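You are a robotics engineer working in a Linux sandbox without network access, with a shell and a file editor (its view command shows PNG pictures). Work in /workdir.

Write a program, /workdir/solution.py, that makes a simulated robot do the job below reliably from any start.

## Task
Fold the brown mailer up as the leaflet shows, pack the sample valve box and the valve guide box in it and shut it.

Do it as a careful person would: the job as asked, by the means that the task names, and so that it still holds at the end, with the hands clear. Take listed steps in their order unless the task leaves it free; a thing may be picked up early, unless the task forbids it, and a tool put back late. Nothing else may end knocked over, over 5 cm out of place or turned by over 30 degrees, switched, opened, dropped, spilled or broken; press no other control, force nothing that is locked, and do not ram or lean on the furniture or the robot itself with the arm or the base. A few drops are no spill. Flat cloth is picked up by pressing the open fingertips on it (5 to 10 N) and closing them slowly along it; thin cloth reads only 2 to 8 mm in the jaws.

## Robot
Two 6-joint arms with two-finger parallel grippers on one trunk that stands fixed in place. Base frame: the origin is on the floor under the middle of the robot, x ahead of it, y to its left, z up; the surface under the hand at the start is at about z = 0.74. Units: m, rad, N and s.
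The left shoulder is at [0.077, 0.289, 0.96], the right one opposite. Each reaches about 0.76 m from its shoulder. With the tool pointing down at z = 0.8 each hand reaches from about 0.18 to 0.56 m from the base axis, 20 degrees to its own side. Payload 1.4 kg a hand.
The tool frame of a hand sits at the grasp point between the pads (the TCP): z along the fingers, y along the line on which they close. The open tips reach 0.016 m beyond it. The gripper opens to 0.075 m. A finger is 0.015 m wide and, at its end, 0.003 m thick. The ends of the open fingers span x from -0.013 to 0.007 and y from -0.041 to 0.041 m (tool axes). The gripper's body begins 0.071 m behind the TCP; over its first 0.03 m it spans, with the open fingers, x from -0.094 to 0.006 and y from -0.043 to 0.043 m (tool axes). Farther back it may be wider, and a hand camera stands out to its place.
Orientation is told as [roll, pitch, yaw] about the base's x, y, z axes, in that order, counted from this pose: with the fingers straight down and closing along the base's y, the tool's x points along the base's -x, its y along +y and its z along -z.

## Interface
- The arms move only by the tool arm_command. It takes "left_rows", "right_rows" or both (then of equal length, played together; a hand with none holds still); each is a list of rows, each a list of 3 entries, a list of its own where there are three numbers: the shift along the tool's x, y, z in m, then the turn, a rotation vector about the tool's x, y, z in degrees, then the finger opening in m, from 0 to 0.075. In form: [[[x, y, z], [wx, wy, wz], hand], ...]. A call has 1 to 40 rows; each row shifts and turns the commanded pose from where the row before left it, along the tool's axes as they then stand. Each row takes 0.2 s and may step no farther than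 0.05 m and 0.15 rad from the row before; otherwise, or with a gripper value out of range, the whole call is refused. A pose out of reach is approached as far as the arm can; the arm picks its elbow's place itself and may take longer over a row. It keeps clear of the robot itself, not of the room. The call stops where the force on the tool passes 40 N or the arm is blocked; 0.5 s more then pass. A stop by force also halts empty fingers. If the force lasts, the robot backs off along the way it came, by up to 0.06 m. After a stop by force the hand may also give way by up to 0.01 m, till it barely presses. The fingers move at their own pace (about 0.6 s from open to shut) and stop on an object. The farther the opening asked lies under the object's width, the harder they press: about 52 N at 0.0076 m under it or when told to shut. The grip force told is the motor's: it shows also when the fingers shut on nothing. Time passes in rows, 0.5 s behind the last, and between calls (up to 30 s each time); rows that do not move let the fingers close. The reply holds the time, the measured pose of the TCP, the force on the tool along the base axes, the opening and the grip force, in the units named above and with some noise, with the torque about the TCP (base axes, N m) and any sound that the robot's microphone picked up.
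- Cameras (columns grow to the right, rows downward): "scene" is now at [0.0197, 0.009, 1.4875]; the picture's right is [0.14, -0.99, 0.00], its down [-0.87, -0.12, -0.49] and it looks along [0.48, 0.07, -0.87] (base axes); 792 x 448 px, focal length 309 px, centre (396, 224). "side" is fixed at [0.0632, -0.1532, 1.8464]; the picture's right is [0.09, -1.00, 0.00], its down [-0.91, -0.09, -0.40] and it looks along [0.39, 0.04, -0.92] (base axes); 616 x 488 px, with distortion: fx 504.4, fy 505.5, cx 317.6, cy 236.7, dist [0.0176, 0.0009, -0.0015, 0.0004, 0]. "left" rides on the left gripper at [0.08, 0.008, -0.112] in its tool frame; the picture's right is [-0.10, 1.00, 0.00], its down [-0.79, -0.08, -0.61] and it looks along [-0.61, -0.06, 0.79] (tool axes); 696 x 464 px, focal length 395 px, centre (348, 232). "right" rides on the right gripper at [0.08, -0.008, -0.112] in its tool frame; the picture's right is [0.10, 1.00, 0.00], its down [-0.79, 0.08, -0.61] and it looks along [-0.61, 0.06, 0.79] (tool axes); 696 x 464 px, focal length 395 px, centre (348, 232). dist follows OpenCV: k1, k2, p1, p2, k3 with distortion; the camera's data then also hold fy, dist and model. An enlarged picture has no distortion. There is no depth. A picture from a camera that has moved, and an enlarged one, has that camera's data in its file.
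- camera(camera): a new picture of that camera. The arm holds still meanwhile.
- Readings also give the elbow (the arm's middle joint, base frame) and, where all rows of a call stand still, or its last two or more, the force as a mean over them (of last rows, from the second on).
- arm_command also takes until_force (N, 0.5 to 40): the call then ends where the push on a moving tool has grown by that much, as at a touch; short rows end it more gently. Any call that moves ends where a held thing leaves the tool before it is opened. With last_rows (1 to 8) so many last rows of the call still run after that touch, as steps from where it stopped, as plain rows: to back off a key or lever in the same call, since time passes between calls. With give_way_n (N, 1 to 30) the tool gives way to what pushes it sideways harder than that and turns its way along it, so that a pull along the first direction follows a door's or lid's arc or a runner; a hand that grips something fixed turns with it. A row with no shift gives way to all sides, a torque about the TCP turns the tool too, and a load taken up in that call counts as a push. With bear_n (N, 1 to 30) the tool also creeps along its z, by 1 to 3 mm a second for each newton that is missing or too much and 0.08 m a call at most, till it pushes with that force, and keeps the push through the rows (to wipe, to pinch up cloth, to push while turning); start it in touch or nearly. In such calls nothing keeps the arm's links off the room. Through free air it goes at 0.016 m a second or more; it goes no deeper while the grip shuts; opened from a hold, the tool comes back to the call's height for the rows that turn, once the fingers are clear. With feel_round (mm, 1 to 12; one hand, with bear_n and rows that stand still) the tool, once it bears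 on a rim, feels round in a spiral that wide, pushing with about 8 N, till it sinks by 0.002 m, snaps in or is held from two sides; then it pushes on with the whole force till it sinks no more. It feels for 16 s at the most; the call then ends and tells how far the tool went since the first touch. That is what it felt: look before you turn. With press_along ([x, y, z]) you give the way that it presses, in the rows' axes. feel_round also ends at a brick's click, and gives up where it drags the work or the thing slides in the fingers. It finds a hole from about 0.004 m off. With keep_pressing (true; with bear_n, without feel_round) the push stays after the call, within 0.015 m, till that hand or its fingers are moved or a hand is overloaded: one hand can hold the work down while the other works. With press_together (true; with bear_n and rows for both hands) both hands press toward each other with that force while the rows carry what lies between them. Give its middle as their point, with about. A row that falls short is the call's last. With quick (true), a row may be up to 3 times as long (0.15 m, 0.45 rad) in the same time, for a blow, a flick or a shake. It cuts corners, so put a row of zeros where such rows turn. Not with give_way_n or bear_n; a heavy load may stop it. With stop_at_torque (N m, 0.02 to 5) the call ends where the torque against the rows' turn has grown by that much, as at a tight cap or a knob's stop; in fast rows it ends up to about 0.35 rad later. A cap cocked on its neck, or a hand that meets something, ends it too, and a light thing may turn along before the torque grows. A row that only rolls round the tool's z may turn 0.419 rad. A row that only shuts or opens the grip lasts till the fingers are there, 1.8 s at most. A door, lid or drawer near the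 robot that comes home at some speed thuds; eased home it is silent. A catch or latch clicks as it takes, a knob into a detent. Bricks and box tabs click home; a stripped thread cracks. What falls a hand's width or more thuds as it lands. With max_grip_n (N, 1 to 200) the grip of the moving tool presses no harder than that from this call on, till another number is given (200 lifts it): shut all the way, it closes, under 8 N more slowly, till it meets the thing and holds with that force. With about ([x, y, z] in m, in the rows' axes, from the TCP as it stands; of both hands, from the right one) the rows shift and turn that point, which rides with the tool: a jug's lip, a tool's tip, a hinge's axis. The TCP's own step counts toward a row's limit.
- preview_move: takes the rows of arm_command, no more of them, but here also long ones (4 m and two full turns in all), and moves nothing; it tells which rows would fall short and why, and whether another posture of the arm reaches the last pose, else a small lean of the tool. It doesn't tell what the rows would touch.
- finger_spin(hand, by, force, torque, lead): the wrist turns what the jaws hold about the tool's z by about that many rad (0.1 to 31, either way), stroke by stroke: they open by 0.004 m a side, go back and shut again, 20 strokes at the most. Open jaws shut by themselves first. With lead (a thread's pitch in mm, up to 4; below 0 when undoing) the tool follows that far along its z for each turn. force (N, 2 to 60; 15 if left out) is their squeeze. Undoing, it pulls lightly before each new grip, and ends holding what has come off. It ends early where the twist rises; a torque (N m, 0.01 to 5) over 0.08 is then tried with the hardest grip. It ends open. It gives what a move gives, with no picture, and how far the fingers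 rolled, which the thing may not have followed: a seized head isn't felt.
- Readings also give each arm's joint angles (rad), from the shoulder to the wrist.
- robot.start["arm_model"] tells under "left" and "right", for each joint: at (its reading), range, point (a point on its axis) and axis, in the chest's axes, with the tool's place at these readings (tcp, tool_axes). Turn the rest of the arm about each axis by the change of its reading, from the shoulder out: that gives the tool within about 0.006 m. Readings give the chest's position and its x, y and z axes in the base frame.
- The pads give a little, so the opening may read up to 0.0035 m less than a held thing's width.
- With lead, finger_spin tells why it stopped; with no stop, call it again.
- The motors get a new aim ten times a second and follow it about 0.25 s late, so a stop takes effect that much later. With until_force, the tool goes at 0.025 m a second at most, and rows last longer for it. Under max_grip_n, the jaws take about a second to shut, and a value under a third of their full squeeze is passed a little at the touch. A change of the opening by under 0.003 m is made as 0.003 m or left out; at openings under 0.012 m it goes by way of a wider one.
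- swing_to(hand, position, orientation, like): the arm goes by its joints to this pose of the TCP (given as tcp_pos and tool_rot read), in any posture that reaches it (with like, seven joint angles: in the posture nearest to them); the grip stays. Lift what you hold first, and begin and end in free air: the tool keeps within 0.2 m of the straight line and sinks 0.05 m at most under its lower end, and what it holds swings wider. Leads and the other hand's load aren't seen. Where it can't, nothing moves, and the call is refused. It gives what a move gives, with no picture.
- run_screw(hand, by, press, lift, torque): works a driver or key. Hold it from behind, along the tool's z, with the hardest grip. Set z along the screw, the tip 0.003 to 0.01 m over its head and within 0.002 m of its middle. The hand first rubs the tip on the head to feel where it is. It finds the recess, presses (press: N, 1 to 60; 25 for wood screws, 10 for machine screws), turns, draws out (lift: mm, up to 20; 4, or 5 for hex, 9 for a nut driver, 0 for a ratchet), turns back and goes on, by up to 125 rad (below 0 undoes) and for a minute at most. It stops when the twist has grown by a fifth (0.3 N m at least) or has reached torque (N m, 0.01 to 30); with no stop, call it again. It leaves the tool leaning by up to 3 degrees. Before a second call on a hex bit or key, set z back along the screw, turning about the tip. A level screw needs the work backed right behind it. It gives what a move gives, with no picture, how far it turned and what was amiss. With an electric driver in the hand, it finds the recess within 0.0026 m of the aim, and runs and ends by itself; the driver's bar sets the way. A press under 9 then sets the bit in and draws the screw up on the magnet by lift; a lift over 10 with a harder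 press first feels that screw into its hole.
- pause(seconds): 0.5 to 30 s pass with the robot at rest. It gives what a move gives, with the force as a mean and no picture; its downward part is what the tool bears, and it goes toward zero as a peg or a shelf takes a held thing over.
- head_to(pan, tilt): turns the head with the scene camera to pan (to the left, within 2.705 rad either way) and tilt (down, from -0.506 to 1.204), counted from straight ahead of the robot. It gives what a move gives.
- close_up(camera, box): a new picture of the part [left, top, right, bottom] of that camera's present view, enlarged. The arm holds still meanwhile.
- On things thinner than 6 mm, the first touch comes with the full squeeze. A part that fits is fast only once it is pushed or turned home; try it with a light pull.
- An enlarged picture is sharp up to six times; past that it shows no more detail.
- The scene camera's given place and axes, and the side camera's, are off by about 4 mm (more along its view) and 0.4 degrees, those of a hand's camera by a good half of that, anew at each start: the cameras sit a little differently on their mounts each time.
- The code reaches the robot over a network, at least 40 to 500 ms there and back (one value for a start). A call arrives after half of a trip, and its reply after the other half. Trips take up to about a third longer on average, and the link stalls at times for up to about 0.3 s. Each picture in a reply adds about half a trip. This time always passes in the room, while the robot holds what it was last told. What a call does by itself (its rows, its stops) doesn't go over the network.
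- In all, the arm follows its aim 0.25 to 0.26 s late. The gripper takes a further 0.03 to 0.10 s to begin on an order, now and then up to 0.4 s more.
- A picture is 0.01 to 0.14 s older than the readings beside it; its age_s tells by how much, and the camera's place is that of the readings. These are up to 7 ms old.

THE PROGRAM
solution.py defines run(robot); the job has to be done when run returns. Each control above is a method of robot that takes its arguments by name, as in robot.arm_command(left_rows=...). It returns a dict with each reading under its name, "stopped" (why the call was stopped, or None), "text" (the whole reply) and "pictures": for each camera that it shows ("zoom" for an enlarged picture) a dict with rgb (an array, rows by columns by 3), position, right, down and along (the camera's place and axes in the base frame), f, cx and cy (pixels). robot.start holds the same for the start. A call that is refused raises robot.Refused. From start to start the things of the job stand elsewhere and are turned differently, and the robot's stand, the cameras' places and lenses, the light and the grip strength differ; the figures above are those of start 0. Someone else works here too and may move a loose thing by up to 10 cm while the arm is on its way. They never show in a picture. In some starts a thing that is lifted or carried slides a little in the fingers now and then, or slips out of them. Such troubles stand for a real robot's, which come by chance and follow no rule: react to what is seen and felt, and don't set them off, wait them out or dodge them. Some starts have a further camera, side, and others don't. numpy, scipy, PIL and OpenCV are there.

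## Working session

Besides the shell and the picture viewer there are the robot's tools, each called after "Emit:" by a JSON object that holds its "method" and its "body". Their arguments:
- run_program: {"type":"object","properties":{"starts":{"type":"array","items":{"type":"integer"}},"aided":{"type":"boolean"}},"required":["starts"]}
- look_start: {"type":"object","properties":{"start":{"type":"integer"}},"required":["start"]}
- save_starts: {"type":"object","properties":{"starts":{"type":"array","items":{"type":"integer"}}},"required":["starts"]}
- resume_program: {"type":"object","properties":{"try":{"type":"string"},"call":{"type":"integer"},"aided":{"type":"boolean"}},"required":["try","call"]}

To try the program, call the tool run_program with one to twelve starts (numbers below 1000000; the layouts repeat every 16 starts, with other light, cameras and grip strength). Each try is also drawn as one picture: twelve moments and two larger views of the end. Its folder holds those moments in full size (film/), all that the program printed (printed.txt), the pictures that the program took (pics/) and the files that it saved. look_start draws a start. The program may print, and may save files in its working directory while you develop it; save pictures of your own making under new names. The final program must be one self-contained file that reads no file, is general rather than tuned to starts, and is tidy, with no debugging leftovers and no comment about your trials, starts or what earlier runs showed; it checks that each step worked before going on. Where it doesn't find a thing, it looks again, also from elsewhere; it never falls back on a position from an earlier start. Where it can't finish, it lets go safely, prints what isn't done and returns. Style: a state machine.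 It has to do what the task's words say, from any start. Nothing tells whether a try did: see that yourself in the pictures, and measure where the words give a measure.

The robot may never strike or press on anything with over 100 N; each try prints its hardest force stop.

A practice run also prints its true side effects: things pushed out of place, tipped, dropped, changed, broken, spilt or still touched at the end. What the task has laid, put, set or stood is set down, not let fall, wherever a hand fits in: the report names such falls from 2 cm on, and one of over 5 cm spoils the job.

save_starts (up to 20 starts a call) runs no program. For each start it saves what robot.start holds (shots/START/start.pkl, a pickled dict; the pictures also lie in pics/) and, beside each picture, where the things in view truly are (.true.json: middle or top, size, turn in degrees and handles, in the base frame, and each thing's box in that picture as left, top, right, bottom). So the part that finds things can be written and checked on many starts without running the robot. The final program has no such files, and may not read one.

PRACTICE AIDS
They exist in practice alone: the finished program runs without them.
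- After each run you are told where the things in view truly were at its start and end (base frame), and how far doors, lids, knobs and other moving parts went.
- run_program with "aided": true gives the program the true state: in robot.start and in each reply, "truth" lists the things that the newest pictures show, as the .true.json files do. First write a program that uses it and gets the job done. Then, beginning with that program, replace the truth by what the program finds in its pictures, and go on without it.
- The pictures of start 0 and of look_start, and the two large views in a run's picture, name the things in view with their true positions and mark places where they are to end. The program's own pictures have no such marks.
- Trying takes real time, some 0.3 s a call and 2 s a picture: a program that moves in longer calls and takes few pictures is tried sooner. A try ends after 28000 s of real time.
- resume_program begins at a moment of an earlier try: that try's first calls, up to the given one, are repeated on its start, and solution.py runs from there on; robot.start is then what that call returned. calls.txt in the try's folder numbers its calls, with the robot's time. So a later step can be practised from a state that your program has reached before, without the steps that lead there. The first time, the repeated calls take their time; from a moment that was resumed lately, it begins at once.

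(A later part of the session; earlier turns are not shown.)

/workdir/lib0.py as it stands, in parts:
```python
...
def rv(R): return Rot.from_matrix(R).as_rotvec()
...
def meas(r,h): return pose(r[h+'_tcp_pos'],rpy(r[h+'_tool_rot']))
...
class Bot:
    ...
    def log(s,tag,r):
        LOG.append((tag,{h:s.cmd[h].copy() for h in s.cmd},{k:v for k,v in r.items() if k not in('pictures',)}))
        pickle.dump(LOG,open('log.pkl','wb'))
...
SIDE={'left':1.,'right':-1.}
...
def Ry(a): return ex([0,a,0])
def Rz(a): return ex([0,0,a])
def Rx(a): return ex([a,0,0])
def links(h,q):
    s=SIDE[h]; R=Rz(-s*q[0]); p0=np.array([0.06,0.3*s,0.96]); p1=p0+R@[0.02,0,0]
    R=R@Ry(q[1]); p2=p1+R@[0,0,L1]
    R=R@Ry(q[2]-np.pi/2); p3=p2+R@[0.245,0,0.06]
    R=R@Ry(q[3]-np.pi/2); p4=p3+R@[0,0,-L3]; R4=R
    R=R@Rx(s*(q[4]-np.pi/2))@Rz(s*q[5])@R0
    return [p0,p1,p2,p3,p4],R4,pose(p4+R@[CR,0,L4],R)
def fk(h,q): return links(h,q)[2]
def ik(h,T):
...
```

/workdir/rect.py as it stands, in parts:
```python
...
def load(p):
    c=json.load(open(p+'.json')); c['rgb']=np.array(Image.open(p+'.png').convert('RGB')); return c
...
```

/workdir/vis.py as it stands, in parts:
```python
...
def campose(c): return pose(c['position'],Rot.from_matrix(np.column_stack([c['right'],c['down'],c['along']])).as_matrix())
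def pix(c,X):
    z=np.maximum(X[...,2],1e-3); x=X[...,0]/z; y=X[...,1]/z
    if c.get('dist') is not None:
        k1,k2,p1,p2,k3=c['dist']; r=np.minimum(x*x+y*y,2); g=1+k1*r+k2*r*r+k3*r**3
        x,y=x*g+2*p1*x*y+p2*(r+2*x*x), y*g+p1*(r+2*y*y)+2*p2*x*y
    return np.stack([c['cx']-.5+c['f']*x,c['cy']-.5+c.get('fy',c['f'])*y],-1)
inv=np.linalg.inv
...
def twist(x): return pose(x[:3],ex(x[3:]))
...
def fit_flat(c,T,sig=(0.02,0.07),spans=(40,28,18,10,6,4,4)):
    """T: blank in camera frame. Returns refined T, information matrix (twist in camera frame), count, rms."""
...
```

Emit:
{"method": "run_program", "body": {"starts": [6,0,13], "aided": true}}

```text
start 6: the program ran to its end; ended at 237 s after 137 calls; force stops 0; side effects: none; picture: runs/008_start6/film.png
truly, at the start (base frame, m): brown mailer middle [0.441, 0.103, 0.741], turned -87.0 degrees; sample valve box middle [0.578, 0.282, 0.757], turned -176.0 degrees; brown mailer inside top [0.445, 0.103, 0.743], turned -87.0 degrees; valve guide box middle [0.533, -0.206, 0.75], turned 33.0 degrees; brown mailer left inner wall middle [0.431, 0.297, 0.741], turned to 0.0 degrees (shut 90.0, open 0.0); brown mailer left wall top middle [0.433, 0.263, 0.741], turned to 0.0 degrees (shut 90.0, open 0.0); brown mailer left front ear middle [0.349, 0.213, 0.741], turned to -0.0 degrees (shut 90.0, open 0.0); brown mailer left outer wall middle [0.435, 0.228, 0.741], turned to -0.0 degrees (shut 90.0, open 0.0); brown mailer right inner wall middle [0.452, -0.091, 0.741], turned to 0.0 degrees (shut 90.0, open 0.0)
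truly, at the end (base frame, m): brown mailer middle [0.441, 0.103, 0.741], turned -87.0 degrees; sample valve box middle [0.578, 0.282, 0.757], turned -176.0 degrees; brown mailer inside top [0.445, 0.103, 0.743], turned -87.0 degrees; valve guide box middle [0.533, -0.206, 0.75], turned 33.0 degrees; brown mailer left inner wall middle [0.431, 0.297, 0.741], turned to 0.0 degrees (shut 90.0, open 0.0); brown mailer left wall top middle [0.433, 0.263, 0.741], turned to 0.0 degrees (shut 90.0, open 0.0); brown mailer left front ear middle [0.349, 0.213, 0.741], turned to -0.0 degrees (shut 90.0, open 0.0); brown mailer left outer wall middle [0.435, 0.228, 0.741], turned to -0.0 degrees (shut 90.0, open 0.0)
truly, parts that move: brown mailer left inner wall turns from 90 (shut) to 0 (open) degrees: 0 at the start, 0 to 0 on the way, 0 at the end; brown mailer left wall top turns from 90 (shut) to 0 (open) degrees: 0 at the start, 0 to 0 on the way, 0 at the end; brown mailer left front ear turns from 90 (shut) to 0 (open) degrees: -0 at the start, -0 to -0 on the way, -0 at the end; brown mailer left outer wall turns from 90 (shut) to 0 (open) degrees: -0 at the start, -0 to -0 on the way, -0 at the end; brown mailer right inner wall turns from 90 (shut) to 0 (open) degrees: 0 at the start, 0 to 0 on the way, 0 at the end; brown mailer front wall turns from 90 (shut) to 0 (open) degrees: 0 at the start, 0 to 0 on the way, 0 at the end; brown mailer left back ear turns from 90 (shut) to 0 (open) degrees: 0 at the start, 0 to 0 on the way, 0 at the end; brown mailer back wall turns from 90 (shut) to 0 (open) degrees: -0 at the start, -0 to -0 on the way, -0 at the end

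start 0: the program ran to its end; ended at 230 s after 137 calls; force stops 0; side effects: none; picture: runs/008_start0/film.png
truly, at the start (base frame, m): brown mailer middle [0.468, -0.064, 0.741], turned -82.0 degrees; sample valve box middle [0.404, 0.295, 0.757], turned 165.0 degrees; brown mailer inside top [0.472, -0.064, 0.743], turned -82.0 degrees; valve guide box middle [0.571, -0.332, 0.75], turned -49.0 degrees; brown mailer left front ear middle [0.366, 0.037, 0.741], turned to -0.0 degrees (shut 90.0, open 0.0); brown mailer left inner wall middle [0.44, 0.128, 0.741], turned to 0.0 degrees (shut 90.0, open 0.0); brown mailer left wall top middle [0.445, 0.094, 0.741], turned to 0.0 degrees (shut 90.0, open 0.0); brown mailer left outer wall middle [0.45, 0.06, 0.741], turned to -0.0 degrees (shut 90.0, open 0.0); brown mailer front wall middle [0.382, -0.077, 0.741], turned to 0.0 degrees (shut 90.0, open 0.0); brown mailer right front ear middle [0.399, -0.19, 0.741], turned to -0.0 degrees (shut 90.0, open 0.0); brown mailer left back ear middle [0.537, 0.062, 0.741], turned to 0.0 degrees (shut 90.0, open 0.0); brown mailer right outer wall middle [0.487, -0.188, 0.741], turned to -0.0 degrees (shut 90.0, open 0.0); brown mailer right wall top middle [0.492, -0.222, 0.741], turned to 0.0 degrees (shut 90.0, open 0.0); brown mailer right inner wall middle [0.497, -0.256, 0.741], turned to 0.0 degrees (shut 90.0, open 0.0); brown mailer back wall middle [0.556, -0.051, 0.741], turned to -0.0 degrees (shut 90.0, open 0.0); brown mailer right back ear middle [0.571, -0.165, 0.741], turned to 0.0 degrees (shut 90.0, open 0.0)
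truly, at the end (base frame, m): brown mailer middle [0.468, -0.064, 0.741], turned -82.0 degrees; sample valve box middle [0.404, 0.295, 0.757], turned 165.0 degrees; brown mailer inside top [0.472, -0.064, 0.743], turned -82.0 degrees; valve guide box middle [0.571, -0.332, 0.75], turned -49.0 degrees; brown mailer right front ear middle [0.399, -0.19, 0.741], turned to -0.0 degrees (shut 90.0, open 0.0); brown mailer right inner wall middle [0.497, -0.256, 0.741], turned to 0.0 degrees (shut 90.0, open 0.0); brown mailer right wall top middle [0.492, -0.222, 0.741], turned to 0.0 degrees (shut 90.0, open 0.0)
truly, parts that move: brown mailer left front ear turns from 90 (shut) to 0 (open) degrees: -0 at the start, -0 to -0 on the way, -0 at the end; brown mailer left inner wall turns from 90 (shut) to 0 (open) degrees: 0 at the start, 0 to 0 on the way, 0 at the end; brown mailer left wall top turns from 90 (shut) to 0 (open) degrees: 0 at the start, 0 to 0 on the way, 0 at the end; brown mailer left outer wall turns from 90 (shut) to 0 (open) degrees: -0 at the start, -0 to -0 on the way, -0 at the end; brown mailer front wall turns from 90 (shut) to 0 (open) degrees: 0 at the start, 0 to 0 on the way, 0 at the end; brown mailer right front ear turns from 90 (shut) to 0 (open) degrees: -0 at the start, -0 to -0 on the way, -0 at the end; brown mailer left back ear turns from 90 (shut) to 0 (open) degrees: 0 at the start, 0 to 0 on the way, 0 at the end; brown mailer right outer wall turns from 90 (shut) to 0 (open) degrees: -0 at the start, -0 to -0 on the way, -0 at the end

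start 13: the program ran to its end; ended at 224 s after 137 calls; force stops 0; side effects: none; picture: runs/008_start13/film.png
truly, at the start (base frame, m): brown mailer middle [0.356, -0.043, 0.741], turned -91.0 degrees; sample valve box middle [0.353, 0.221, 0.757], turned -167.0 degrees; brown mailer inside top [0.36, -0.043, 0.743], turned -91.0 degrees; valve guide box middle [0.416, -0.375, 0.75], turned 103.0 degrees; brown mailer left front ear middle [0.27, 0.073, 0.741], turned to -0.0 degrees (shut 90.0, open 0.0); brown mailer left outer wall middle [0.357, 0.082, 0.741], turned to -0.0 degrees (shut 90.0, open 0.0); brown mailer left wall top middle [0.357, 0.117, 0.741], turned to 0.0 degrees (shut 90.0, open 0.0); brown mailer left inner wall middle [0.358, 0.151, 0.741], turned to 0.0 degrees (shut 90.0, open 0.0); brown mailer right front ear middle [0.268, -0.157, 0.741], turned to -0.0 degrees (shut 90.0, open 0.0); brown mailer right outer wall middle [0.354, -0.168, 0.741], turned to -0.0 degrees (shut 90.0, open 0.0); brown mailer right wall top middle [0.354, -0.203, 0.741], turned to 0.0 degrees (shut 90.0, open 0.0); brown mailer front wall middle [0.268, -0.042, 0.741], turned to 0.0 degrees (shut 90.0, open 0.0); brown mailer right inner wall middle [0.354, -0.237, 0.741], turned to 0.0 degrees (shut 90.0, open 0.0); brown mailer left back ear middle [0.444, 0.071, 0.741], turned to 0.0 degrees (shut 90.0, open 0.0); brown mailer right back ear middle [0.441, -0.159, 0.741], turned to 0.0 degrees (shut 90.0, open 0.0); brown mailer back wall middle [0.444, -0.044, 0.741], turned to -0.0 degrees (shut 90.0, open 0.0)
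truly, at the end (base frame, m): brown mailer middle [0.356, -0.043, 0.741], turned -91.0 degrees; sample valve box middle [0.353, 0.221, 0.757], turned -167.0 degrees; brown mailer inside top [0.36, -0.043, 0.743], turned -91.0 degrees; valve guide box middle [0.416, -0.375, 0.75], turned 103.0 degrees; brown mailer right inner wall middle [0.354, -0.237, 0.741], turned to 0.0 degrees (shut 90.0, open 0.0); brown mailer right wall top middle [0.354, -0.203, 0.741], turned to 0.0 degrees (shut 90.0, open 0.0); brown mailer right front ear middle [0.268, -0.157, 0.741], turned to -0.0 degrees (shut 90.0, open 0.0); brown mailer right outer wall middle [0.354, -0.168, 0.741], turned to -0.0 degrees (shut 90.0, open 0.0); brown mailer left inner wall middle [0.358, 0.151, 0.741], turned to 0.0 degrees (shut 90.0, open 0.0)
truly, parts that move: brown mailer left front ear turns from 90 (shut) to 0 (open) degrees: -0 at the start, -0 to -0 on the way, -0 at the end; brown mailer left outer wall turns from 90 (shut) to 0 (open) degrees: -0 at the start, -0 to -0 on the way, -0 at the end; brown mailer left wall top turns from 90 (shut) to 0 (open) degrees: 0 at the start, 0 to 0 on the way, 0 at the end; brown mailer left inner wall turns from 90 (shut) to 0 (open) degrees: 0 at the start, 0 to 0 on the way, 0 at the end; brown mailer right front ear turns from 90 (shut) to 0 (open) degrees: -0 at the start, -0 to -0 on the way, -0 at the end; brown mailer right outer wall turns from 90 (shut) to 0 (open) degrees: -0 at the start, -0 to -0 on the way, -0 at the end; brown mailer right wall top turns from 90 (shut) to 0 (open) degrees: 0 at the start, 0 to 0 on the way, 0 at the end; brown mailer front wall turns from 90 (shut) to 0 (open) degrees: 0 at the start, 0 to 0 on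 the way, 0 at the end
```

```bash
cd /workdir; ls runs; cat runs/00[89]*/out.txt runs/010*/out.txt | cut -c1-200; df -h . | tail -1
```

```text
002_start6
003_start6
004_start6
005_start6
006_start6
007_start6
008_start0
008_start13
008_start6
 l e [-1.  3.  1.] F [-1.8 -1.1 -0.7]  M[0.468, -0.064, 0.741] -82.0 0
 r e [ 3.  1. -0.] F [-1.5  2.2 -1.8]  M[0.468, -0.064, 0.741] -82.0 0
 l e [-3.  4. -0.] F [0.4 1.9 1. ]  M[0.468, -0.064, 0.741] -82.0 0
 r e [-1.  1.  1.] F [-0.4 -2.1 -0.6]  M[0.468, -0.064, 0.741] -82.0 0
 l e [-1.  1. -0.] F [-1.5 -1.  -0.9]  M[0.356, -0.043, 0.741] -91.0 0
 r e [-4.  2.  1.] F [-0.6  1.3 -0.9]  M[0.356, -0.043, 0.741] -91.0 0
 l e [ 1. -2.  1.] F [-1.4  1.1 -0.4]  M[0.356, -0.043, 0.741] -91.0 0
 r e [-1. -1.  3.] F [-0.7 -2.2 -0.6]  M[0.356, -0.043, 0.741] -91.0 0
 l e [ 1.  4. -1.] F [0.5 2.  0.8]  M[0.441, 0.103, 0.741] -87.0 0
 r e [-1. -0. -1.] F [-1.2  2.  -1.4]  M[0.441, 0.103, 0.741] -87.0 0
 l e [-0.  6. -6.] F [-0.1 -0.3 -1. ]  M[0.441, 0.103, 0.741] -87.0 0
 r e [-1. -1.  3.] F [-1.2 -1.4 -0.5]  M[0.441, 0.103, 0.741] -87.0 0
/dev/vda        252G  1.7G   80G   3% /cat: 'runs/010*/out.txt': No such file or directory
```

```bash
cd /workdir; cat > t2.py <<'E'
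exec(open('/workdir/lib0.py').read()); exec(open('/workdir/vis.py').read())
out=[]
for s in(6,0,13):
    M,sc,data=pickle.load(open(f'runs/008_start{s}/cal.pkl','rb'))
    for h,r,c,q0,q1 in data:
        C=campose(c); T,H,k,rms=fit_flat(c,inv(C)@M)
        X=inv(meas(r,h))@C
        out.append(dict(s=s,h=h,M=M,T=T,H=H,k=k,rms=rms,C=C,X=X,q0=q0,q1=q1,r=r))
print([(o['k'],round(o['rms'],2)) for o in out if o['k']<100 or o['rms']>0.25])
for h in SIDE:
    Xs=np.array([o['X'] for o in out if o['h']==h]); print(h,Xs.mean(0)[:3].round(5).tolist(),Xs.std(0).max())
pickle.dump(out,open('cal_all.pkl','wb'))
E
python3 t2.py
cat > t3.py <<'E'
exec(open('/workdir/lib0.py').read()); exec(open('/workdir/vis.py').read())
from scipy.optimize import least_squares
out=pickle.load(open('cal_all.pkl','rb'))
XN={h:np.mean([o['X'] for o in out if o['h']==h],0) for h in SIDE}
for h in SIDE: XN[h][:3,:3]=Rot.from_matrix(XN[h][:3,:3]).as_matrix()
def jaxes(h,q):
    s=SIDE[h]; p,R4,T=links(h,q); n=Rz(-s*q[0])@[0,1,0]
    return [p[0],p[1],p[2],p[3],p[4],p[4]],[np.array([0,0,-s]),n,n,n,s*R4[:,0],-s*T[:3,2]],p,T
def grav(h,q,m=(1.3,1.0,0.45,0.4,0.7)):
    o,a,p,T=jaxes(h,q); coms=[(p[1]+p[2])/2,(p[2]+p[3])/2,(p[3]+p[4])/2,p[4]+T[:3,2]*0.02,p[4]+T[:3,:3]@[0.005,0,0.075]]
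    return np.array([0]+[sum(np.cross(coms[k]-o[j],[0,0,-9.81*m[k]])@a[j] for k in range(j-1,5)) for j in range(1,6)])
if __name__=='__main__':
  for s in(6,0,13):
    for h in SIDE:
        O=[o for o in out if o['s']==s and o['h']==h and o['k']>100]
        for o in O: o['q']=ik(h,o['C']@inv(XN[h])); o['g']=grav(h,o['q']); o['d']=np.sign(o['q1']-o['q0'])
        for mode in (0,1,2,3):
            def res(x,raw=False):
                M=O[0]['M']@twist([x[12],x[13],0,0,0,x[14]]); R=[]
                for o in O:
                    q=o['q']+x[:6]
                    if mode>=1: q=q+x[15:21]*o['g']
                    if mode>=2: q=q+x[21:27]*np.tanh(o['g']/0.1)
                    if mode>=3: q=q+x[27:33]*o['d']
                    Tt=M@inv(o['T'])@inv(XN[h]@twist(x[6:12])); U=fk(h,q)
                    R.append(np.r_[(Tt[:3,3]-U[:3,3])*1000,rv(Tt[:3,:3]@U[:3,:3].T)*200])
                return np.array(R) if raw else np.r_[np.ravel(R),x[12:14]/0.0005,x[14]/0.005,x[6:9]/0.003,x[9:12]/0.005,x[:6]/0.05,x[15:]/0.05]
            x=least_squares(res,np.zeros(33)).x; R=res(x,True)
            print(s,h[0],mode,'rms',R.std(0).round(1),*(['off',(x[:6]*1000).round(),'cam',(x[6:12]*1000).round(1),'\n      flex',(x[15:21]*1000).round(1),'bl',(x[21:27]*1000).round(1),'dir',(x[27:]*1000).round(1)] if mode==3 else []))
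E
python3 t3.py
```

```text
[(179, 0.25), (133, 0.26), (81, 0.13), (220, 0.25), (156, 0.28)]
left [[-0.0972, -0.7871, -0.60911, 0.07925], [0.99526, -0.07684, -0.05953, 0.00755], [5e-05, -0.61202, 0.79084, -0.11327]] 0.0008395211637239335
right [[0.09759, -0.78707, -0.60909, 0.07944], [0.99523, 0.07707, 0.05988, -0.00771], [-0.00019, -0.61203, 0.79084, -0.11261]] 0.0006487059891407298
6 l 0 rms [1.  1.2 1.1 0.7 0.7 0.9]
6 l 1 rms [0.7 1.2 1.  0.6 0.4 0.9]
6 l 2 rms [0.6 1.2 1.  0.5 0.4 0.9]
6 l 3 rms [0.6 0.6 0.9 0.5 0.5 0.5] off [-21.  -2.  -6.  -6. -42.  -3.] cam [-0.4 -0.7 -0.3 -1.9  1.   0.9] 
      flex [ -0.    0.5   4.9   2.5 -10.8  -0. ] bl [-0.  -2.4 -6.5  1.6  4.2 -0.5] dir [-3.2 -1.4 -0.7 -1.  -1.4 -2.3]
6 r 0 rms [1.  1.  1.1 0.4 0.5 0.6]
6 r 1 rms [0.9 0.9 0.7 0.5 0.3 0.6]
6 r 2 rms [0.9 0.9 0.7 0.5 0.3 0.6]
6 r 3 rms [0.8 0.8 0.7 0.5 0.3 0.5] off [ 14. -22.  16. -34.   4.   0.] cam [ 1.5 -1.3 -1.7  0.3 -0.7 -1.2] 
      flex [ 0.   2.   1.5  0.3 16.2  0.9] bl [ -0.  -22.1  16.  -36.7  -1.3   9.5] dir [-1.4 -0.9 -0.7 -0.2 -0.5 -0.8]
0 l 0 rms [1.2 1.8 1.6 0.8 0.7 0.9]
0 l 1 rms [1.  1.7 1.4 1.  0.5 0.9]
0 l 2 rms [1.  1.6 1.4 1.  0.5 0.9]
0 l 3 rms [0.9 1.2 1.5 0.9 0.5 0.8] off [-27.  14. -25.  22. -26. -42.] cam [ 0.3 -3.   2.4 -0.3 -1.1 -0.4] 
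      flex [-0.   0.2  5.5  5.3  1.7 -0.5] bl [  0.   14.  -24.7  20.7  -1.2  -6. ] dir [-2.7  0.   0.5  0.5 -0.7 -2.5]
0 r 0 rms [2.3 1.8 1.9 0.5 0.9 0.6]
0 r 1 rms [1.6 1.7 1.1 1.3 1.1 0.6]
0 r 2 rms [1.6 1.6 1.1 1.3 1.  0.6]
0 r 3 rms [1.2 1.5 1.  1.  0.9 0.7] off [-14.  27. -29.  68.  10. -23.] cam [-0.9 -0.1  3.2  0.7 -0.4 -0.3] 
      flex [-0.  -2.4  4.   1.8 -9.2 -2.5] bl [ -0.   27.1 -29.3   3.3  -1.4 -23.7] dir [-5.9 -0.5  1.2 -0.1 -2.5 -0.2]
13 l 0 rms [1.2 1.8 2.  0.6 0.7 0.8]
13 l 1 rms [1.1 1.6 1.3 0.9 0.5 0.8]
13 l 2 rms [1.1 1.6 1.3 0.9 0.5 0.8]
13 l 3 rms [0.8 1.1 1.2 0.9 0.6 0.9] off [-25.  27. -38.  63.  -4. -27.] cam [-0.9 -0.2 -2.2  2.9  1.4  1.7] 
      flex [  0.   -1.6   9.4   6.3 -13.8  -1.7] bl [ -0.   26.7 -38.1   0.4   3.3 -16.7] dir [-3.9 -0.6  0.5 -1.4 -2.5 -0.7]
13 r 0 rms [1.  1.  1.2 0.5 0.6 0.6]
13 r 1 rms [0.7 0.9 0.9 0.4 0.6 0.6]
13 r 2 rms [0.7 0.9 0.9 0.4 0.6 0.6]
13 r 3 rms [0.5 0.5 0.9 0.4 0.5 0.3] off [ 10.  -6.  -6. -21.  21. -54.] cam [ 0.8 -1.1  0.5 -0.8 -0.5 -1.4] 
      flex [ 0.   1.1  5.2 -6.5  1.  -0.8] bl [-0.  -6.3 -5.8  3.6  0.1 -8.2] dir [-2.5 -1.  -0.5 -1.6  0.2 -0.4]
```

```bash
cd /workdir; cat > t4.py <<'E'
exec(open('/workdir/t3.py').read().split("if __name__")[0])
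groups={'flex':(6,0.005),'dir':(6,0.003),'gain':(6,0.01),'base':(6,0.003),'len':(15,0.002),'tilt':(15,0.005),'cyc':(12,0.005),'bl':(6,0.003)}
def numJ(h,o):
    q=o['q']; oo,a,p,T=jaxes(h,q); t=T[:3,3]
    Jq=np.array([np.r_[np.cross(a[j],t-oo[j]),a[j]] for j in range(6)]).T
    s=SIDE[h]; Ra=Rz(-s*q[0]); Rs=[Ra,Ra@Ry(q[1]),Ra@Ry(q[1]+q[2]-np.pi/2),links(h,q)[1],links(h,q)[1]@Rx(s*(q[4]-np.pi/2))]
    return Jq,dict(flex=Jq*o['g'],dir=Jq*o['d'],bl=Jq*np.tanh(o['g']/0.03),gain=Jq*(q-[0,.5,1.6,.8,1.57,0]),cyc=np.hstack([Jq*np.sin(q),Jq*np.cos(q)]),
      base=np.array([np.r_[e,0,0,0] for e in np.eye(3)]+[np.r_[np.cross(e,t-p[0]),e] for e in np.eye(3)]).T,
      len=np.array([np.r_[R[:,k],0,0,0] for R in Rs for k in range(3)]).T,
      tilt=np.array([np.r_[np.cross(R[:,k],t-oo[j+1]),R[:,k]] for j,R in enumerate(Rs) for k in range(3)]).T)
sets=[]
for s in(6,0,13):
    for h in SIDE:
        O=[o for o in out if o['s']==s and o['h']==h and o['k']>100]
        for o in O: o['q']=ik(h,o['C']@inv(XN[h])); o['g']=grav(h,o['q']); o['d']=np.sign(o['q1']-o['q0'])
        def res(x):
            M=O[0]['M']@twist([x[12],x[13],0,0,0,x[14]]); R=[]
            for o in O:
                Tt=M@inv(o['T'])@inv(XN[h]@twist(x[6:12])); U=fk(h,o['q']+x[:6]); R.append(np.r_[(Tt[:3,3]-U[:3,3])*1000,rv(Tt[:3,:3]@U[:3,:3].T)*200])
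            return np.r_[np.ravel(R),x[12:14]/0.0005,x[14]/0.005,x[6:9]/0.003,x[9:12]/0.005,x[:6]/0.05]
        f=least_squares(res,np.zeros(15)); W=np.diag([1000]*3+[200]*3)
        G={g:np.vstack([-W@numJ(h,o)[1][g] for o in O]) for g in groups}
        sets.append((f.fun,f.jac,G,len(O)*6,s,h))
def test(gs,show=False):
    rr=[];cv=[]
    for r,J,G,n,s,h in sets:
        sg=np.concatenate([[groups[g][1]]*groups[g][0] for g in gs]+[[]]); m=len(sg)
        A=np.block([[J,np.vstack([np.hstack([G[g] for g in gs]+[np.zeros((n,0))]),np.zeros((15,m))])],[np.zeros((m,15)),np.diag(0.5/sg)]]); b=np.r_[r,np.zeros(m)]
        x=np.linalg.lstsq(A,-b,rcond=None)[0]
        if show: print(s,h,(x[15:]*1000).round(1))
        for k in range(0,n,6):
            keep=np.ones(len(b),bool); keep[k:k+6]=0; x=np.linalg.lstsq(A[keep],-b[keep],rcond=None)[0]; cv.append((A@x+b)[k:k+6])
    print(gs,np.sqrt((np.array(cv)**2).mean(0)).round(2))
test([])
for g in groups: test([g])
for g in groups:
    if g not in('flex','dir'): test(['flex','dir',g])
test(list(groups))
test(['flex','dir','base'],True)
E
python3 t4.py
```

```text
[] [1.65 1.71 1.67 0.7  0.84 0.81]
['flex'] [1.27 1.67 1.25 0.96 0.77 0.83]
['dir'] [1.44 1.31 1.73 0.74 0.83 0.72]
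['gain'] [1.27 1.21 1.33 0.94 0.75 1.04]
['base'] [0.99 1.25 0.77 0.53 0.69 0.6 ]
['len'] [1.13 1.57 1.   0.65 0.74 0.83]
['tilt'] [1.45 1.73 1.74 0.69 0.72 0.72]
['cyc'] [1.26 1.27 1.35 0.94 0.75 0.99]
['bl'] [1.45 1.64 1.69 0.77 0.74 0.83]
['flex', 'dir', 'gain'] [0.97 1.01 1.3  0.86 0.79 0.9 ]
['flex', 'dir', 'base'] [0.7  0.68 0.63 0.4  0.46 0.35]
['flex', 'dir', 'len'] [0.94 1.23 1.05 0.59 0.52 0.7 ]
['flex', 'dir', 'tilt'] [0.97 1.34 1.34 0.8  0.72 0.57]
['flex', 'dir', 'cyc'] [1.   1.08 1.29 0.85 0.77 0.9 ]
['flex', 'dir', 'bl'] [1.1  1.32 1.33 0.91 0.76 0.74]
['flex', 'dir', 'gain', 'base', 'len', 'tilt', 'cyc', 'bl'] [0.61 0.61 0.73 0.37 0.37 0.32]
6 left [  0.    1.1   1.1   8.7   3.7  -0.1  -3.   -1.1  -0.8  -1.1  -2.4  -1.1   1.9   3.4  -4.3   4.7 -11.9   0. ]
6 right [  0.    1.    0.9   2.9   8.3   0.4  -2.1  -0.9  -0.4  -0.4  -0.5  -0.7 -11.9   1.6  -0.3  -4.5  -5.4  -0.3]
0 left [ -0.    0.4   1.5   6.9   0.7  -0.4  -3.   -0.4   0.2   0.4  -1.   -1.2   8.8   4.4  -6.2   9.2 -16.9  -0.2]
0 right [ 0.   0.4  1.6  6.9  4.3 -0.2 -2.8 -0.9 -0.5 -0.9 -1.6 -0.2 15.8  3.2 -3.3 -0.3 -4.9  0.3]
13 left [ -0.    0.5   2.9   7.    6.6  -0.3  -3.2  -1.    0.3  -0.1  -1.6  -1.1  16.7   2.6  -3.4   8.9 -11.9  -0.1]
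13 right [ 0.   0.8  2.8  5.1  4.4 -0.2 -2.4 -0.7 -0.6 -0.7  0.1 -0.8 -3.8  3.8  0.1 -5.9 -9.1 -0.1]
['flex', 'dir', 'base'] [0.7  0.68 0.63 0.4  0.46 0.35]
```

```bash
cd /workdir; cat > t5.py <<'E'
exec(open('/workdir/t3.py').read().split("if __name__")[0])
for s in(6,0,13):
    L=pickle.load(open(f'runs/008_start{s}/log.pkl','rb')); C=[l for l in L if l[0]=='c']
    O_=[o for o in out if o['s']==s]
    for o,c in zip(O_,C): o['rc']=c[2]
    for h in SIDE:
        O=[o for o in O_ if o['h']==h]
        e=np.array([o['q1']-ik(h,meas(o['r'],h)) for o in O])*1000; ec=np.array([o['q1']-ik(h,meas(o['rc'],h)) for o in O])*1000
        d=np.array([np.sign(o['q1']-o['q0']) for o in O]); g=np.array([grav(h,o['q1']) for o in O])
        txt='%d %s'%(s,h[0])
        for j in range(6):
            A=np.c_[np.ones(len(O)),d[:,j]]; x=np.linalg.lstsq(A,e[:,j],rcond=None)[0]; xc=np.linalg.lstsq(A,ec[:,j],rcond=None)[0]
            txt+=' | %5.1f %4.1f(%4.1f) ~%.1f'%(x[0],x[1],xc[1],(A@x-e[:,j]).std())
        print(txt)
        if s==6 and h=='left':
            for j in(1,2,3):
                i=np.argsort(g[:,j]); print(j,' '.join('%.1f:%+d:%.0f'%(g[k,j],d[k,j],e[k,j]) for k in i))
E
python3 t5.py
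```

```text
6 l |   0.3  4.4( 4.7) ~3.0 |  -2.7 12.6(12.7) ~3.9 |   1.5  6.2( 6.0) ~7.3 |  -1.6 10.1( 9.6) ~5.8 |  -1.0  9.6( 9.2) ~2.3 |  -0.7  7.8( 7.6) ~3.2
1 5.2:-1:-15 5.9:-1:-11 6.2:-1:-16 6.2:+1:9 6.3:-1:-10 7.0:+1:7 7.6:+1:14 8.2:-1:-20 8.3:-1:-16 8.9:-1:-16 9.3:-1:-18 9.3:+1:11 9.4:+1:5 10.2:+1:14 10.2:+1:8 10.3:+1:18 10.7:+1:12 10.8:+1:10 10.9:-1:-16 11.1:+1:13 11.3:+1:5 11.8:+1:2
2 4.3:+1:0 4.6:+1:13 4.7:+1:7 4.7:-1:-15 4.7:+1:8 4.8:+1:8 4.9:-1:18 4.9:-1:-9 4.9:+1:6 5.0:-1:-5 5.0:+1:-1 5.0:-1:-12 5.0:-1:-8 5.1:+1:15 5.2:+1:12 5.2:-1:3 5.3:-1:-13 5.3:+1:6 5.4:-1:-0 5.5:-1:-6 5.5:+1:2 5.5:+1:15
3 -0.3:-1:-9 -0.3:+1:13 -0.2:+1:4 -0.2:+1:10 -0.1:-1:-24 -0.1:-1:-6 -0.1:+1:6 -0.0:-1:-10 -0.0:+1:15 0.2:+1:4 0.2:+1:13 0.2:-1:-12 0.3:+1:5 0.4:+1:5 0.4:-1:-19 0.4:-1:-5 0.4:-1:-4 0.6:-1:-15 0.7:-1:-11 0.8:+1:10 0.8:-1:-2 0.8:-1:-23
6 r |  -0.6  3.6( 3.8) ~2.6 |  -0.3 14.2(14.5) ~3.7 |  -4.2  8.6( 9.1) ~6.0 |   0.3  8.8( 9.1) ~4.3 |  -0.4  9.8( 9.4) ~2.5 |  -0.8  6.1( 6.0) ~3.4
0 l |  -0.3  4.9( 5.3) ~1.8 |  -1.8 13.6(13.7) ~9.3 |  -5.3 10.1(11.1) ~14.0 |   2.8 10.3(10.1) ~10.1 |  -1.0 10.7(10.8) ~3.2 |   0.1  8.2( 8.5) ~1.8
0 r |  -1.8  4.6( 4.7) ~2.3 |  -3.4 12.2(12.6) ~6.0 |   1.7  6.8( 7.6) ~3.7 |   0.2 11.7(12.0) ~5.7 |  -2.4 10.4(10.2) ~2.8 |  -2.0  9.9( 9.7) ~3.5
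13 l |  -2.2  4.1( 4.2) ~1.1 |  -4.4 15.1(15.2) ~4.4 |   4.5  9.0( 9.7) ~5.0 |  -2.7 12.1(12.0) ~4.5 |  -2.4  8.5( 8.4) ~3.5 |  -1.2  7.9( 7.5) ~2.4
13 r |   1.5  4.0( 4.3) ~1.9 |  -1.0 12.6(12.5) ~4.5 |  -3.3  9.5(10.0) ~4.7 |   2.4 10.3(10.5) ~4.7 |   0.5  7.7( 7.6) ~3.2 |   3.0  7.4( 7.3) ~3.9
```

```bash
cd /workdir
cat > core.py <<'E'
import cv2
import numpy as np
from scipy.optimize import least_squares
from scipy.spatial.transform import Rotation

inv = np.linalg.inv
norm = np.linalg.norm
rad = np.radians

# ---------------------------------------------------------------- geometry


def unit(v):
    v = np.array(v, float)
    return v / norm(v)


def pose(p, R=np.eye(3)):
    T = np.eye(4)
    T[:3, :3], T[:3, 3] = R, p
    return T


def turn(v):
    """Rotation matrix of a rotation vector."""
    return cv2.Rodrigues(np.array(v, float))[0]


def turn_of(R):
    return Rotation.from_matrix(R).as_rotvec()


def Rx(a):
    c, s = np.cos(a), np.sin(a)
    return np.array([[1, 0, 0], [0, c, -s], [0, s, c]])


def Ry(a):
    c, s = np.cos(a), np.sin(a)
    return np.array([[c, 0, s], [0, 1, 0], [-s, 0, c]])


def Rz(a):
    c, s = np.cos(a), np.sin(a)
    return np.array([[c, -s, 0], [s, c, 0], [0, 0, 1]])


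def twist(x):
    return pose(x[:3], turn(x[3:]))


def twist_of(T):
    return np.r_[T[:3, 3], turn_of(T[:3, :3])]


def apply(T, X):
    return np.asarray(X) @ T[:3, :3].T + T[:3, 3]


def between(A, B, u):
    return pose(A[:3, 3] + (B[:3, 3] - A[:3, 3]) * u, A[:3, :3] @ turn(turn_of(A[:3, :3].T @ B[:3, :3]) * u))


def on_table(x):
    return pose([x[0], x[1], TABLE], Rz(x[2]))


def flat_of(M):
    return np.array([M[0, 3], M[1, 3], np.arctan2(M[1, 0], M[0, 0])])


# ---------------------------------------------------------------- the arms

TABLE = 0.74
SIDE = {'left': 1.0, 'right': -1.0}
DOWN = np.diag([-1.0, 1.0, -1.0])
LIMITS = np.array([[-2.583, -1.536, 0.035, -1.536, 0.035, -2.059], [3.019, 2.059, 3.054, 1.536, 3.107, 2.059]])
UPPER, FORE, FORE_BEND, WRIST = 0.264, np.hypot(0.245, 0.06), np.arctan2(0.06, 0.245), 0.074
HAND = np.array([0.044, 0.0, 0.1663])
FLEX = np.array([0, 0.7, 1.8, 6.2, 4.7, 0]) / 1000      # rad for each N m of weight
PLAY = np.array([2.7, 0.8, 0.3, 0.6, 1.2, 0.7]) / 1000  # backlash, rad
LAG = np.array([4.3, 13.3, 9.0, 10.5, 9.5, 8.0]) / 1000  # how far friction holds a joint behind its aim


def links(s, q):
    """Joint places, the two axes across the wrist, and the tool pose of the arm on side s."""
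    R = Rz(-s * q[0])
    p0 = np.array([0.06, 0.3 * s, 0.96])
    p1 = p0 + R @ [0.02, 0, 0]
    R = R @ Ry(q[1])
    p2 = p1 + R @ [0, 0, UPPER]
    R = R @ Ry(q[2] - np.pi / 2)
    p3 = p2 + R @ [0.245, 0, 0.06]
    R = R @ Ry(q[3] - np.pi / 2)
    p4 = p3 - R[:, 2] * WRIST
    tool = R @ Rx(s * (q[4] - np.pi / 2)) @ Rz(s * q[5]) @ DOWN
    return [p0, p1, p2, p3, p4], R, pose(p4 + tool @ HAND, tool)


def forward(s, q):
    return links(s, q)[2]


def inverse(s, T):
    """Joint angles for a tool pose; None where it is too far."""
    W = T[:3, 3] - T[:3, :3] @ HAND - [0.06, 0.3 * s, 0.96]
    heading = np.arctan2(W[1], W[0])
    R = Rz(-heading) @ T[:3, :3] @ DOWN
    a, b, c = np.arctan2(R[0, 2], R[2, 2]), -np.arcsin(np.clip(R[1, 2], -1, 1)), np.arctan2(R[1, 0], R[1, 1])
    r, z = np.hypot(W[0], W[1]) - 0.02 + WRIST * np.sin(a), W[2] + WRIST * np.cos(a)
    cos = (r * r + z * z - UPPER ** 2 - FORE ** 2) / (2 * UPPER * FORE)
    if abs(cos) > 1:
        return None
    bend = np.arccos(cos)
    q2 = np.arctan2(r, z) - np.arctan2(FORE * np.sin(bend), UPPER + FORE * cos)
    q3 = bend + FORE_BEND
    return np.array([-s * heading, q2, q3, (a - q2 - q3) % (2 * np.pi) - np.pi, np.pi / 2 + s * b, s * c])


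def slack(q):
    return -1.0 if q is None else min((q - LIMITS[0]).min(), (LIMITS[1] - q).min())


def sag(s, q):
    """How far the arm's weight bends each joint beyond its motor."""
    p, R, T = links(s, q)
    centres = np.array([(p[1] + p[2]) / 2, (p[2] + p[3]) / 2, (p[3] + p[4]) / 2, p[4] + T[:3, 2] * 0.02,
                        p[4] + T[:3, :3] @ [0.005, 0, 0.075]])
    weights = np.array([1.3, 1.0, 0.45, 0.4, 0.7]) * 9.81
    torque = np.zeros(6)
    for j, axis in zip(range(1, 5), (R[:, 1], R[:, 1], R[:, 1], s * R[:, 0])):
        lever = weights[j - 1:] @ (centres[j - 1:] - p[j])
        torque[j] = lever[0] * axis[1] - lever[1] * axis[0]
    return FLEX * torque


def told_pose(reply, name):
    return pose(reply[name + '_tcp_pos'], Rotation.from_euler('xyz', reply[name + '_tool_rot']).as_matrix() @ DOWN)


class Stuck(Exception):
    """A step cannot be done."""


class Arm:
    """One arm: its errors (joint offsets, stand, camera mount), what it was told and where it is."""
    SPREAD = np.array([0.035] * 6 + [0.01, 0.006, 0.005, 0.008, 0.012, 0.001] + [0.002] * 3 + [0.004] * 3)

    def __init__(self, name, reply):
        self.name, self.s = name, SIDE[name]
        self.errors = np.zeros(18)
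        self.way = np.zeros(6)
        self.lead = np.zeros(6)
        self.read(reply)
        self.told = told_pose(reply, name)
        self.aim = self.q.copy()
        self.grip = min(0.075, self.width)
        right, down, along = [-0.0974 * self.s, 0.9952, 0], [-0.7871, -0.077 * self.s, -0.612], [-0.6091, -0.0597 * self.s, 0.7908]
        self.mount = pose([0.0795, 0.0077 * self.s, -0.1129], Rotation.from_matrix(np.column_stack([right, down, along])).as_matrix())

    def read(self, reply):
        self.q = inverse(self.s, told_pose(reply, self.name))
        self.force = np.array(reply[self.name + '_wrist_force'])
        self.width = reply[self.name + '_grip_width']

    def stand(self, e):
        foot = np.array([0.06, 0.3 * self.s, 0.96])
        R = turn(e[9:12])
        return pose(foot + e[6:9] - R @ foot, R)

    def tool_at(self, q, way, e=None):
        e = self.errors if e is None else e
        return self.stand(e) @ forward(self.s, q + e[:6] + sag(self.s, q) - PLAY * way)

    def camera_at(self, q, way, e=None):
        e = self.errors if e is None else e
        return self.tool_at(q, way, e) @ self.mount @ twist(e[12:])

    def tool(self):
        """Where the tool truly is."""
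        return self.tool_at(self.q, self.way)

    def goal(self):
        """Where the tool was last sent."""
        return self.tool_at(self.aim, np.zeros(6))

    def joints_for(self, T):
        q = inverse(self.s, inv(self.stand(self.errors)) @ T)
        if q is None:
            return None
        q = q - self.errors[:6]
        return q - sag(self.s, q)

    def rows_to(self, path, grips):
        """Rows that lead the joints along path, each aimed ahead by what friction takes."""
        rows = []
        for q, grip in zip(path, grips):
            step = q - self.aim
            self.way = np.clip(self.way + step / 0.004, -1, 1)
            self.lead = np.clip(self.lead + 3 * step, -LAG, LAG)
            self.aim = q
            rows.append(self.row(grip))
        return rows

    def row(self, grip):
        T = forward(self.s, np.clip(self.aim + self.lead + PLAY * self.way, LIMITS[0] + 0.012, LIMITS[1] - 0.012))
        step = twist_of(inv(self.told) @ T)
        self.told, self.grip = T, grip
        return [step[:3].tolist(), np.degrees(step[3:]).tolist(), float(grip)]


class Rig:
    """Both arms."""

    def __init__(self, robot):
        self.robot = robot
        self.arms = {name: Arm(name, robot.start) for name in SIDE}
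        self.left, self.right = self.arms['left'], self.arms['right']

    def take(self, reply):
        for arm in self.arms.values():
            arm.read(reply)
        self.reply = reply
        return reply

    def swing(self, arm, T):
        """Free move by the joints; it also tells the robot the pose afresh."""
        q = arm.joints_for(T)
        told = forward(arm.s, q)
        rot = Rotation.from_matrix(told[:3, :3] @ DOWN).as_euler('xyz')
        self.take(self.robot.swing_to(hand=arm.name, position=told[:3, 3].tolist(), orientation=rot.tolist(),
                                      like=[*q[:2], 0.0, *q[2:]]))
        arm.way = np.clip((q - arm.aim) / 0.004, -1, 1)
        arm.told, arm.aim, arm.lead = told, q, np.zeros(6)

    def send(self, rows, **options):
        count = len(next(iter(rows.values())))
        for k in range(0, count, 40):
            reply = self.take(self.robot.arm_command(**{a.name + '_rows': r[k:k + 40] for a, r in rows.items()}, **options))
            trouble = reply['stopped'] or next((v for k, v in reply.items() if 'out of reach' in k), None)
            if trouble:
                raise Stuck('a move was cut short: %s' % trouble)

    def move(self, plans, speed=0.1, rest=0, **options):
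        """plans: for each arm a list of poses or (pose, opening); the lists are played together, leg by leg."""
        legs = max(len(p) for p in plans.values())
        at = {a: (a.goal(), a.grip) for a in plans}
        paths, grips = {a: [] for a in plans}, {a: [] for a in plans}
        for k in range(legs):
            to = {}
            for a, p in plans.items():
                end = p[min(k, len(p) - 1)]
                to[a] = end if isinstance(end, tuple) else (end, at[a][1])
            steps = [twist_of(inv(at[a][0]) @ to[a][0]) for a in plans]
            n = max(1, *(int(np.ceil(max(norm(t[:3]) / (0.2 * speed), norm(t[3:]) / min(0.11, 1.2 * speed)))) for t in steps))
            for a in plans:
                for u in np.arange(1, n + 1) / n:
                    q = a.joints_for(between(at[a][0], to[a][0], u))
                    if slack(q) < 0.015:
                        raise Stuck('the %s arm does not reach (%s)' % (a.name, q))
                    paths[a].append(q)
                    grips[a].append(at[a][1] + (to[a][1] - at[a][1]) * u)
            at = to
        self.send({a: a.rows_to(paths[a] + paths[a][-1:] * rest, grips[a] + grips[a][-1:] * rest) for a in plans}, **options)

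    def settle(self, arms, within=0.0012, tries=3):
        """Nudge free arms until they are where they were sent."""
        for _ in range(tries):
            rows = {}
            for a in arms:
                off = twist_of(inv(a.tool()) @ a.goal())
                if norm(off[:3]) > within or norm(off[3:]) > 12 * within:
                    miss = a.aim + PLAY * a.way - a.q
                    big = abs(miss) > 0.0015
                    same = np.sign(miss) == np.sign(a.lead)
                    a.lead = np.where(big, np.where(same, np.clip(a.lead + miss, -2.5 * LAG, 2.5 * LAG), 0.9 * LAG * np.sign(miss)), a.lead)
                    a.way = np.where(big, np.clip(a.way + miss / 0.004, -1, 1), a.way)
                    rows[a] = [a.row(a.grip)]
            if not rows:
                break
            self.send(rows)

    def picture(self, name):
        return self.robot.camera(camera=name)['pictures'][name]
E
sed -i 's/\bex(/turn(/g; s/\bapp(/apply(/g; s/\brv(/turn_of(/g; s/Rot\.from/Rotation.from/g; /^def app(/d; /^def apply(/d; /^def twist(/d; /^inv=/d' vis.py
cat >> vis.py <<'E'
def calibrate(arm, views, M, hold=0.003):
    """views: (q, way, blank in camera, information). Fits the arm's errors and the blank's place."""
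    m0 = flat_of(M); roots = []
    for q, way, T, H in views:
        noise = np.diag([0.0005 ** 2] * 3 + [0.002 ** 2] * 3)
        roots.append(np.linalg.cholesky(inv(inv(H + np.eye(6)) + noise)).T)
    def misfit(x):
        Mx = on_table(m0 + x[18:])
        r = [W @ twist_of(inv(arm.camera_at(q, way, x[:18])) @ Mx @ inv(T)) for (q, way, T, H), W in zip(views, roots)]
        return np.concatenate(r + [x[:18] / arm.SPREAD, x[18:] / [hold, hold, 3 * hold]])
    f = least_squares(misfit, np.r_[arm.errors, 0, 0, 0], x_scale=0.01, loss='soft_l1', f_scale=2.5)
    arm.errors = f.x[:18]
    return f
E
cat > dev.py <<'E'
import pickle
np.set_printoptions(precision=3,suppress=True,linewidth=200)
def P(*a): print(*a,file=open('out.txt','a'))
class Spy:
    def __init__(s,robot,n=0): s.r=robot; s.n=n; s.start=robot.start; s.Refused=robot.Refused; s.truth=robot.start.get('truth',[]); s.t=0
    def __getattr__(s,k):
        f=getattr(s.r,k)
        def g(**kw):
            s.n+=1; r=f(**kw); s.truth=r.get('truth',s.truth); s.t=r.get('t',s.t)
            for a in r:
                if a in('stopped','text','t','taken','truth','pictures','chest position','chest axes','head pan, tilt') or a.startswith('left') or a.startswith('right'): continue
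                P('  ~',s.n,a,str(r[a])[:100])
            return r
        return g
SHORT={'front wall':'F','back wall':'B','lid':'L','tuck flap':'T','front ear':'FE','back ear':'BE','outer wall':'O','wall top':'T','inner wall':'I','lid wing':'W'}
def truth_angles(tr):
    o={}
    for t in tr:
        if 'now' in t:
            n=t['name'][13:]; p=''
            for w in('left ','right '):
                if n.startswith(w): p=w[0]; n=n[len(w):]
            o[p+SHORT.get(n,n)]=t['now']
    return o
def truth_M(tr):
    t=[t for t in tr if t['name']=='brown mailer']
    return on_table([*t[0]['centre'][:2],rad(t[0]['yaw'])]) if t else None
def angs(tr):
    o=['%s=%.0f'%kv for kv in sorted(truth_angles(tr).items()) if abs(kv[1])>0.6]
    return ' '.join(o+['M(%d %d %d)%d/%d'%(t['centre'][0]*1e3,t['centre'][1]*1e3,t['centre'][2]*1e3-741,t['yaw'],t['tilt']) for t in tr if t['name']=='brown mailer'])
def axes(z,y):
    z=unit(z); x=unit(np.cross(y,z)); return np.column_stack([x,np.cross(z,x),z])
def tip(M,p,z,y,off=0,ox=0):
    R=axes(z,y); return M@pose(np.array(p)/1000-R@[ox/1000,off/1000,0.016],R)
def show(g,tag,*arms):
    o='%d %s'%(g.robot.n,tag)
    for a in arms:
        e=(g.M[:3,:3].T@(a.tool()[:3,3]-a.goal()[:3,3])*1000).round().astype(int)
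        o+=' %s e%s F%s w%.0f'%(a.name[0],e,(g.M[:3,:3].T@a.force).round().astype(int),a.width*1000)
    P(o,angs(g.robot.truth))
def save(g,tag):
    r=g.robot; g.robot=None; rep=getattr(g,'reply',None); g.reply=None
    pickle.dump((r.n,{k:v for k,v in g.__dict__.items() if k not in('arms','left','right')},{n:a.__dict__ for n,a in g.arms.items()}),open('st_%s.pkl'%tag,'wb')); g.robot=r; g.reply=rep; P('== saved',tag,'call',r.n)
def load(robot,run,tag,cls=None):
    n,d,arms=pickle.load(open('/workdir/runs/%s/st_%s.pkl'%(run,tag),'rb')); g=(cls or Rig).__new__(cls or Rig); g.__dict__.update(d); g.robot=Spy(robot,n); g.arms={}
    for k,v in arms.items(): a=Arm.__new__(Arm); a.__dict__.update(v); g.arms[k]=a
    g.left,g.right=g.arms['left'],g.arms['right']; return g
def zoom(g,cam,p=(0,30,30),half=0.2):
    c=g.cams[cam]; X=apply(inv(campose(c))@g.M,np.array(p)/1000); u,v=pix(c,X); w=c['f']*half/X[2]; H,W=c['shape']
    return g.robot.close_up(camera=cam,box=[int(max(0,u-w)),int(max(0,v-w*H/W)),int(min(W,u+w)),int(min(H,v+w*H/W))])['pictures']['zoom']
def quick_start(robot,s):
    g=Rig(Spy(robot)); g.M=truth_M(robot.start['truth'])
    g.cams={n:{**{k:v for k,v in c.items() if k!='rgb'},'shape':c['rgb'].shape[:2]} for n,c in robot.start['pictures'].items()}
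    for a in g.arms.values(): a.errors=pickle.load(open('/workdir/errors.pkl','rb'))[s,a.name]
    return g
E
cat > mk.sh <<'E'
cd /workdir; cat core.py vis.py dev.py ${1:-exp.py} > solution.py; python3 -c "import ast;ast.parse(open('solution.py').read())"
E
cat > L.py <<'E'
for _f in('core','vis','dev'): exec(open('/workdir/%s.py'%_f).read())
from PIL import Image
import json,glob,time,sys
def loadpic(p):
    p=p.replace('.png',''); c=json.load(open(p+'.json')); c['rgb']=np.array(Image.open(p+'.png').convert('RGB')); return c
E
cat > t6.py <<'E'
exec(open('L.py').read())
out=pickle.load(open('cal_all.pkl','rb')); E_={}
for s in(6,0,13):
    st=pickle.load(open(f'shots/{s}/start.pkl','rb'))
    for h in SIDE:
        a=Arm(h,st); O=[o for o in out if o['s']==s and o['h']==h]
        V=[(inverse(a.s,told_pose(o['r'],h)),np.sign(o['q1']-o['q0']),o['T'],o['H']) for o in O]; M=O[0]['M']
        f=calibrate(a,V,M,0.0005); E_[s,h]=a.errors.copy(); full=[a.tool_at(q,w) for q,w,_,_ in V]
        print(s,h,np.sqrt((f.fun**2).mean()).round(2),(a.errors*1000).round(0))
        for n in(3,5,8):
            a.errors=np.zeros(18); calibrate(a,V[:n],M,0.0005)
            print('   ',n,np.sqrt(np.mean([((a.tool_at(q,w)-T)[:3,3]*1000)**2 for (q,w,_,_),T in zip(V,full)],0)).round(1),end='')
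        print()
pickle.dump(E_,open('errors.pkl','wb'))
E
python3 t6.py
```

```text
6 left 0.53 [-13.   0.  -1.   1. -51.   1.   2.   3.  -2.   4. -15.   0.  -0.  -0.  -0.  -0.   0.   0.]
    3 [0.6 0.8 0.8]    5 [0.7 0.8 0.9]    8 [0.3 0.3 0.6]
6 right 0.49 [ -6.  -6.  -8. -61.  -1.   0. -15.   2.   1.  -3.  -5.  -0.   1.  -3.   1.   2.  -1.  -1.]
    3 [0.3 0.7 1.1]    5 [0.2 0.2 1.2]    8 [0.1 0.4 0.7]
0 left 0.72 [ -5.  13. -13.  48. -41. -27.  12.   4.  -5.   5. -24.   0.   1.  -2.   2.  -1.  -0.  -0.]
    3 [2.1 0.9 2.5]    5 [0.6 0.7 0.7]    8 [0.2 0.4 1. ]
0 right 0.53 [ -2. -10.   4.  64.  10. -15.  16.   3.  -3.   0.  -5.  -0.  -1.   0.   1.  -0.  -1.  -1.]
    3 [0.4 0.3 0.3]    5 [0.3 0.3 0.3]    8 [0.2 0.2 0.1]
13 left 0.63 [  8.   1.   0.  62. -19. -19.  19.   4.  -3.  10. -15.  -0.   0.   0.  -3.   2.   0.   0.]
    3 [0.7 0.6 1.5]    5 [0.7 0.7 0.8]    8 [0.3 0.3 0.5]
13 right 0.51 [ -5.   2.   4. -23.  13. -54.  -3.   5.   1.  -3. -15.  -0.  -0.  -2.   1.   0.   1.  -0.]
    3 [0.4 0.5 1.4]    5 [0.3 0.2 0.6]    8 [0.3 0.5 0.6]
```

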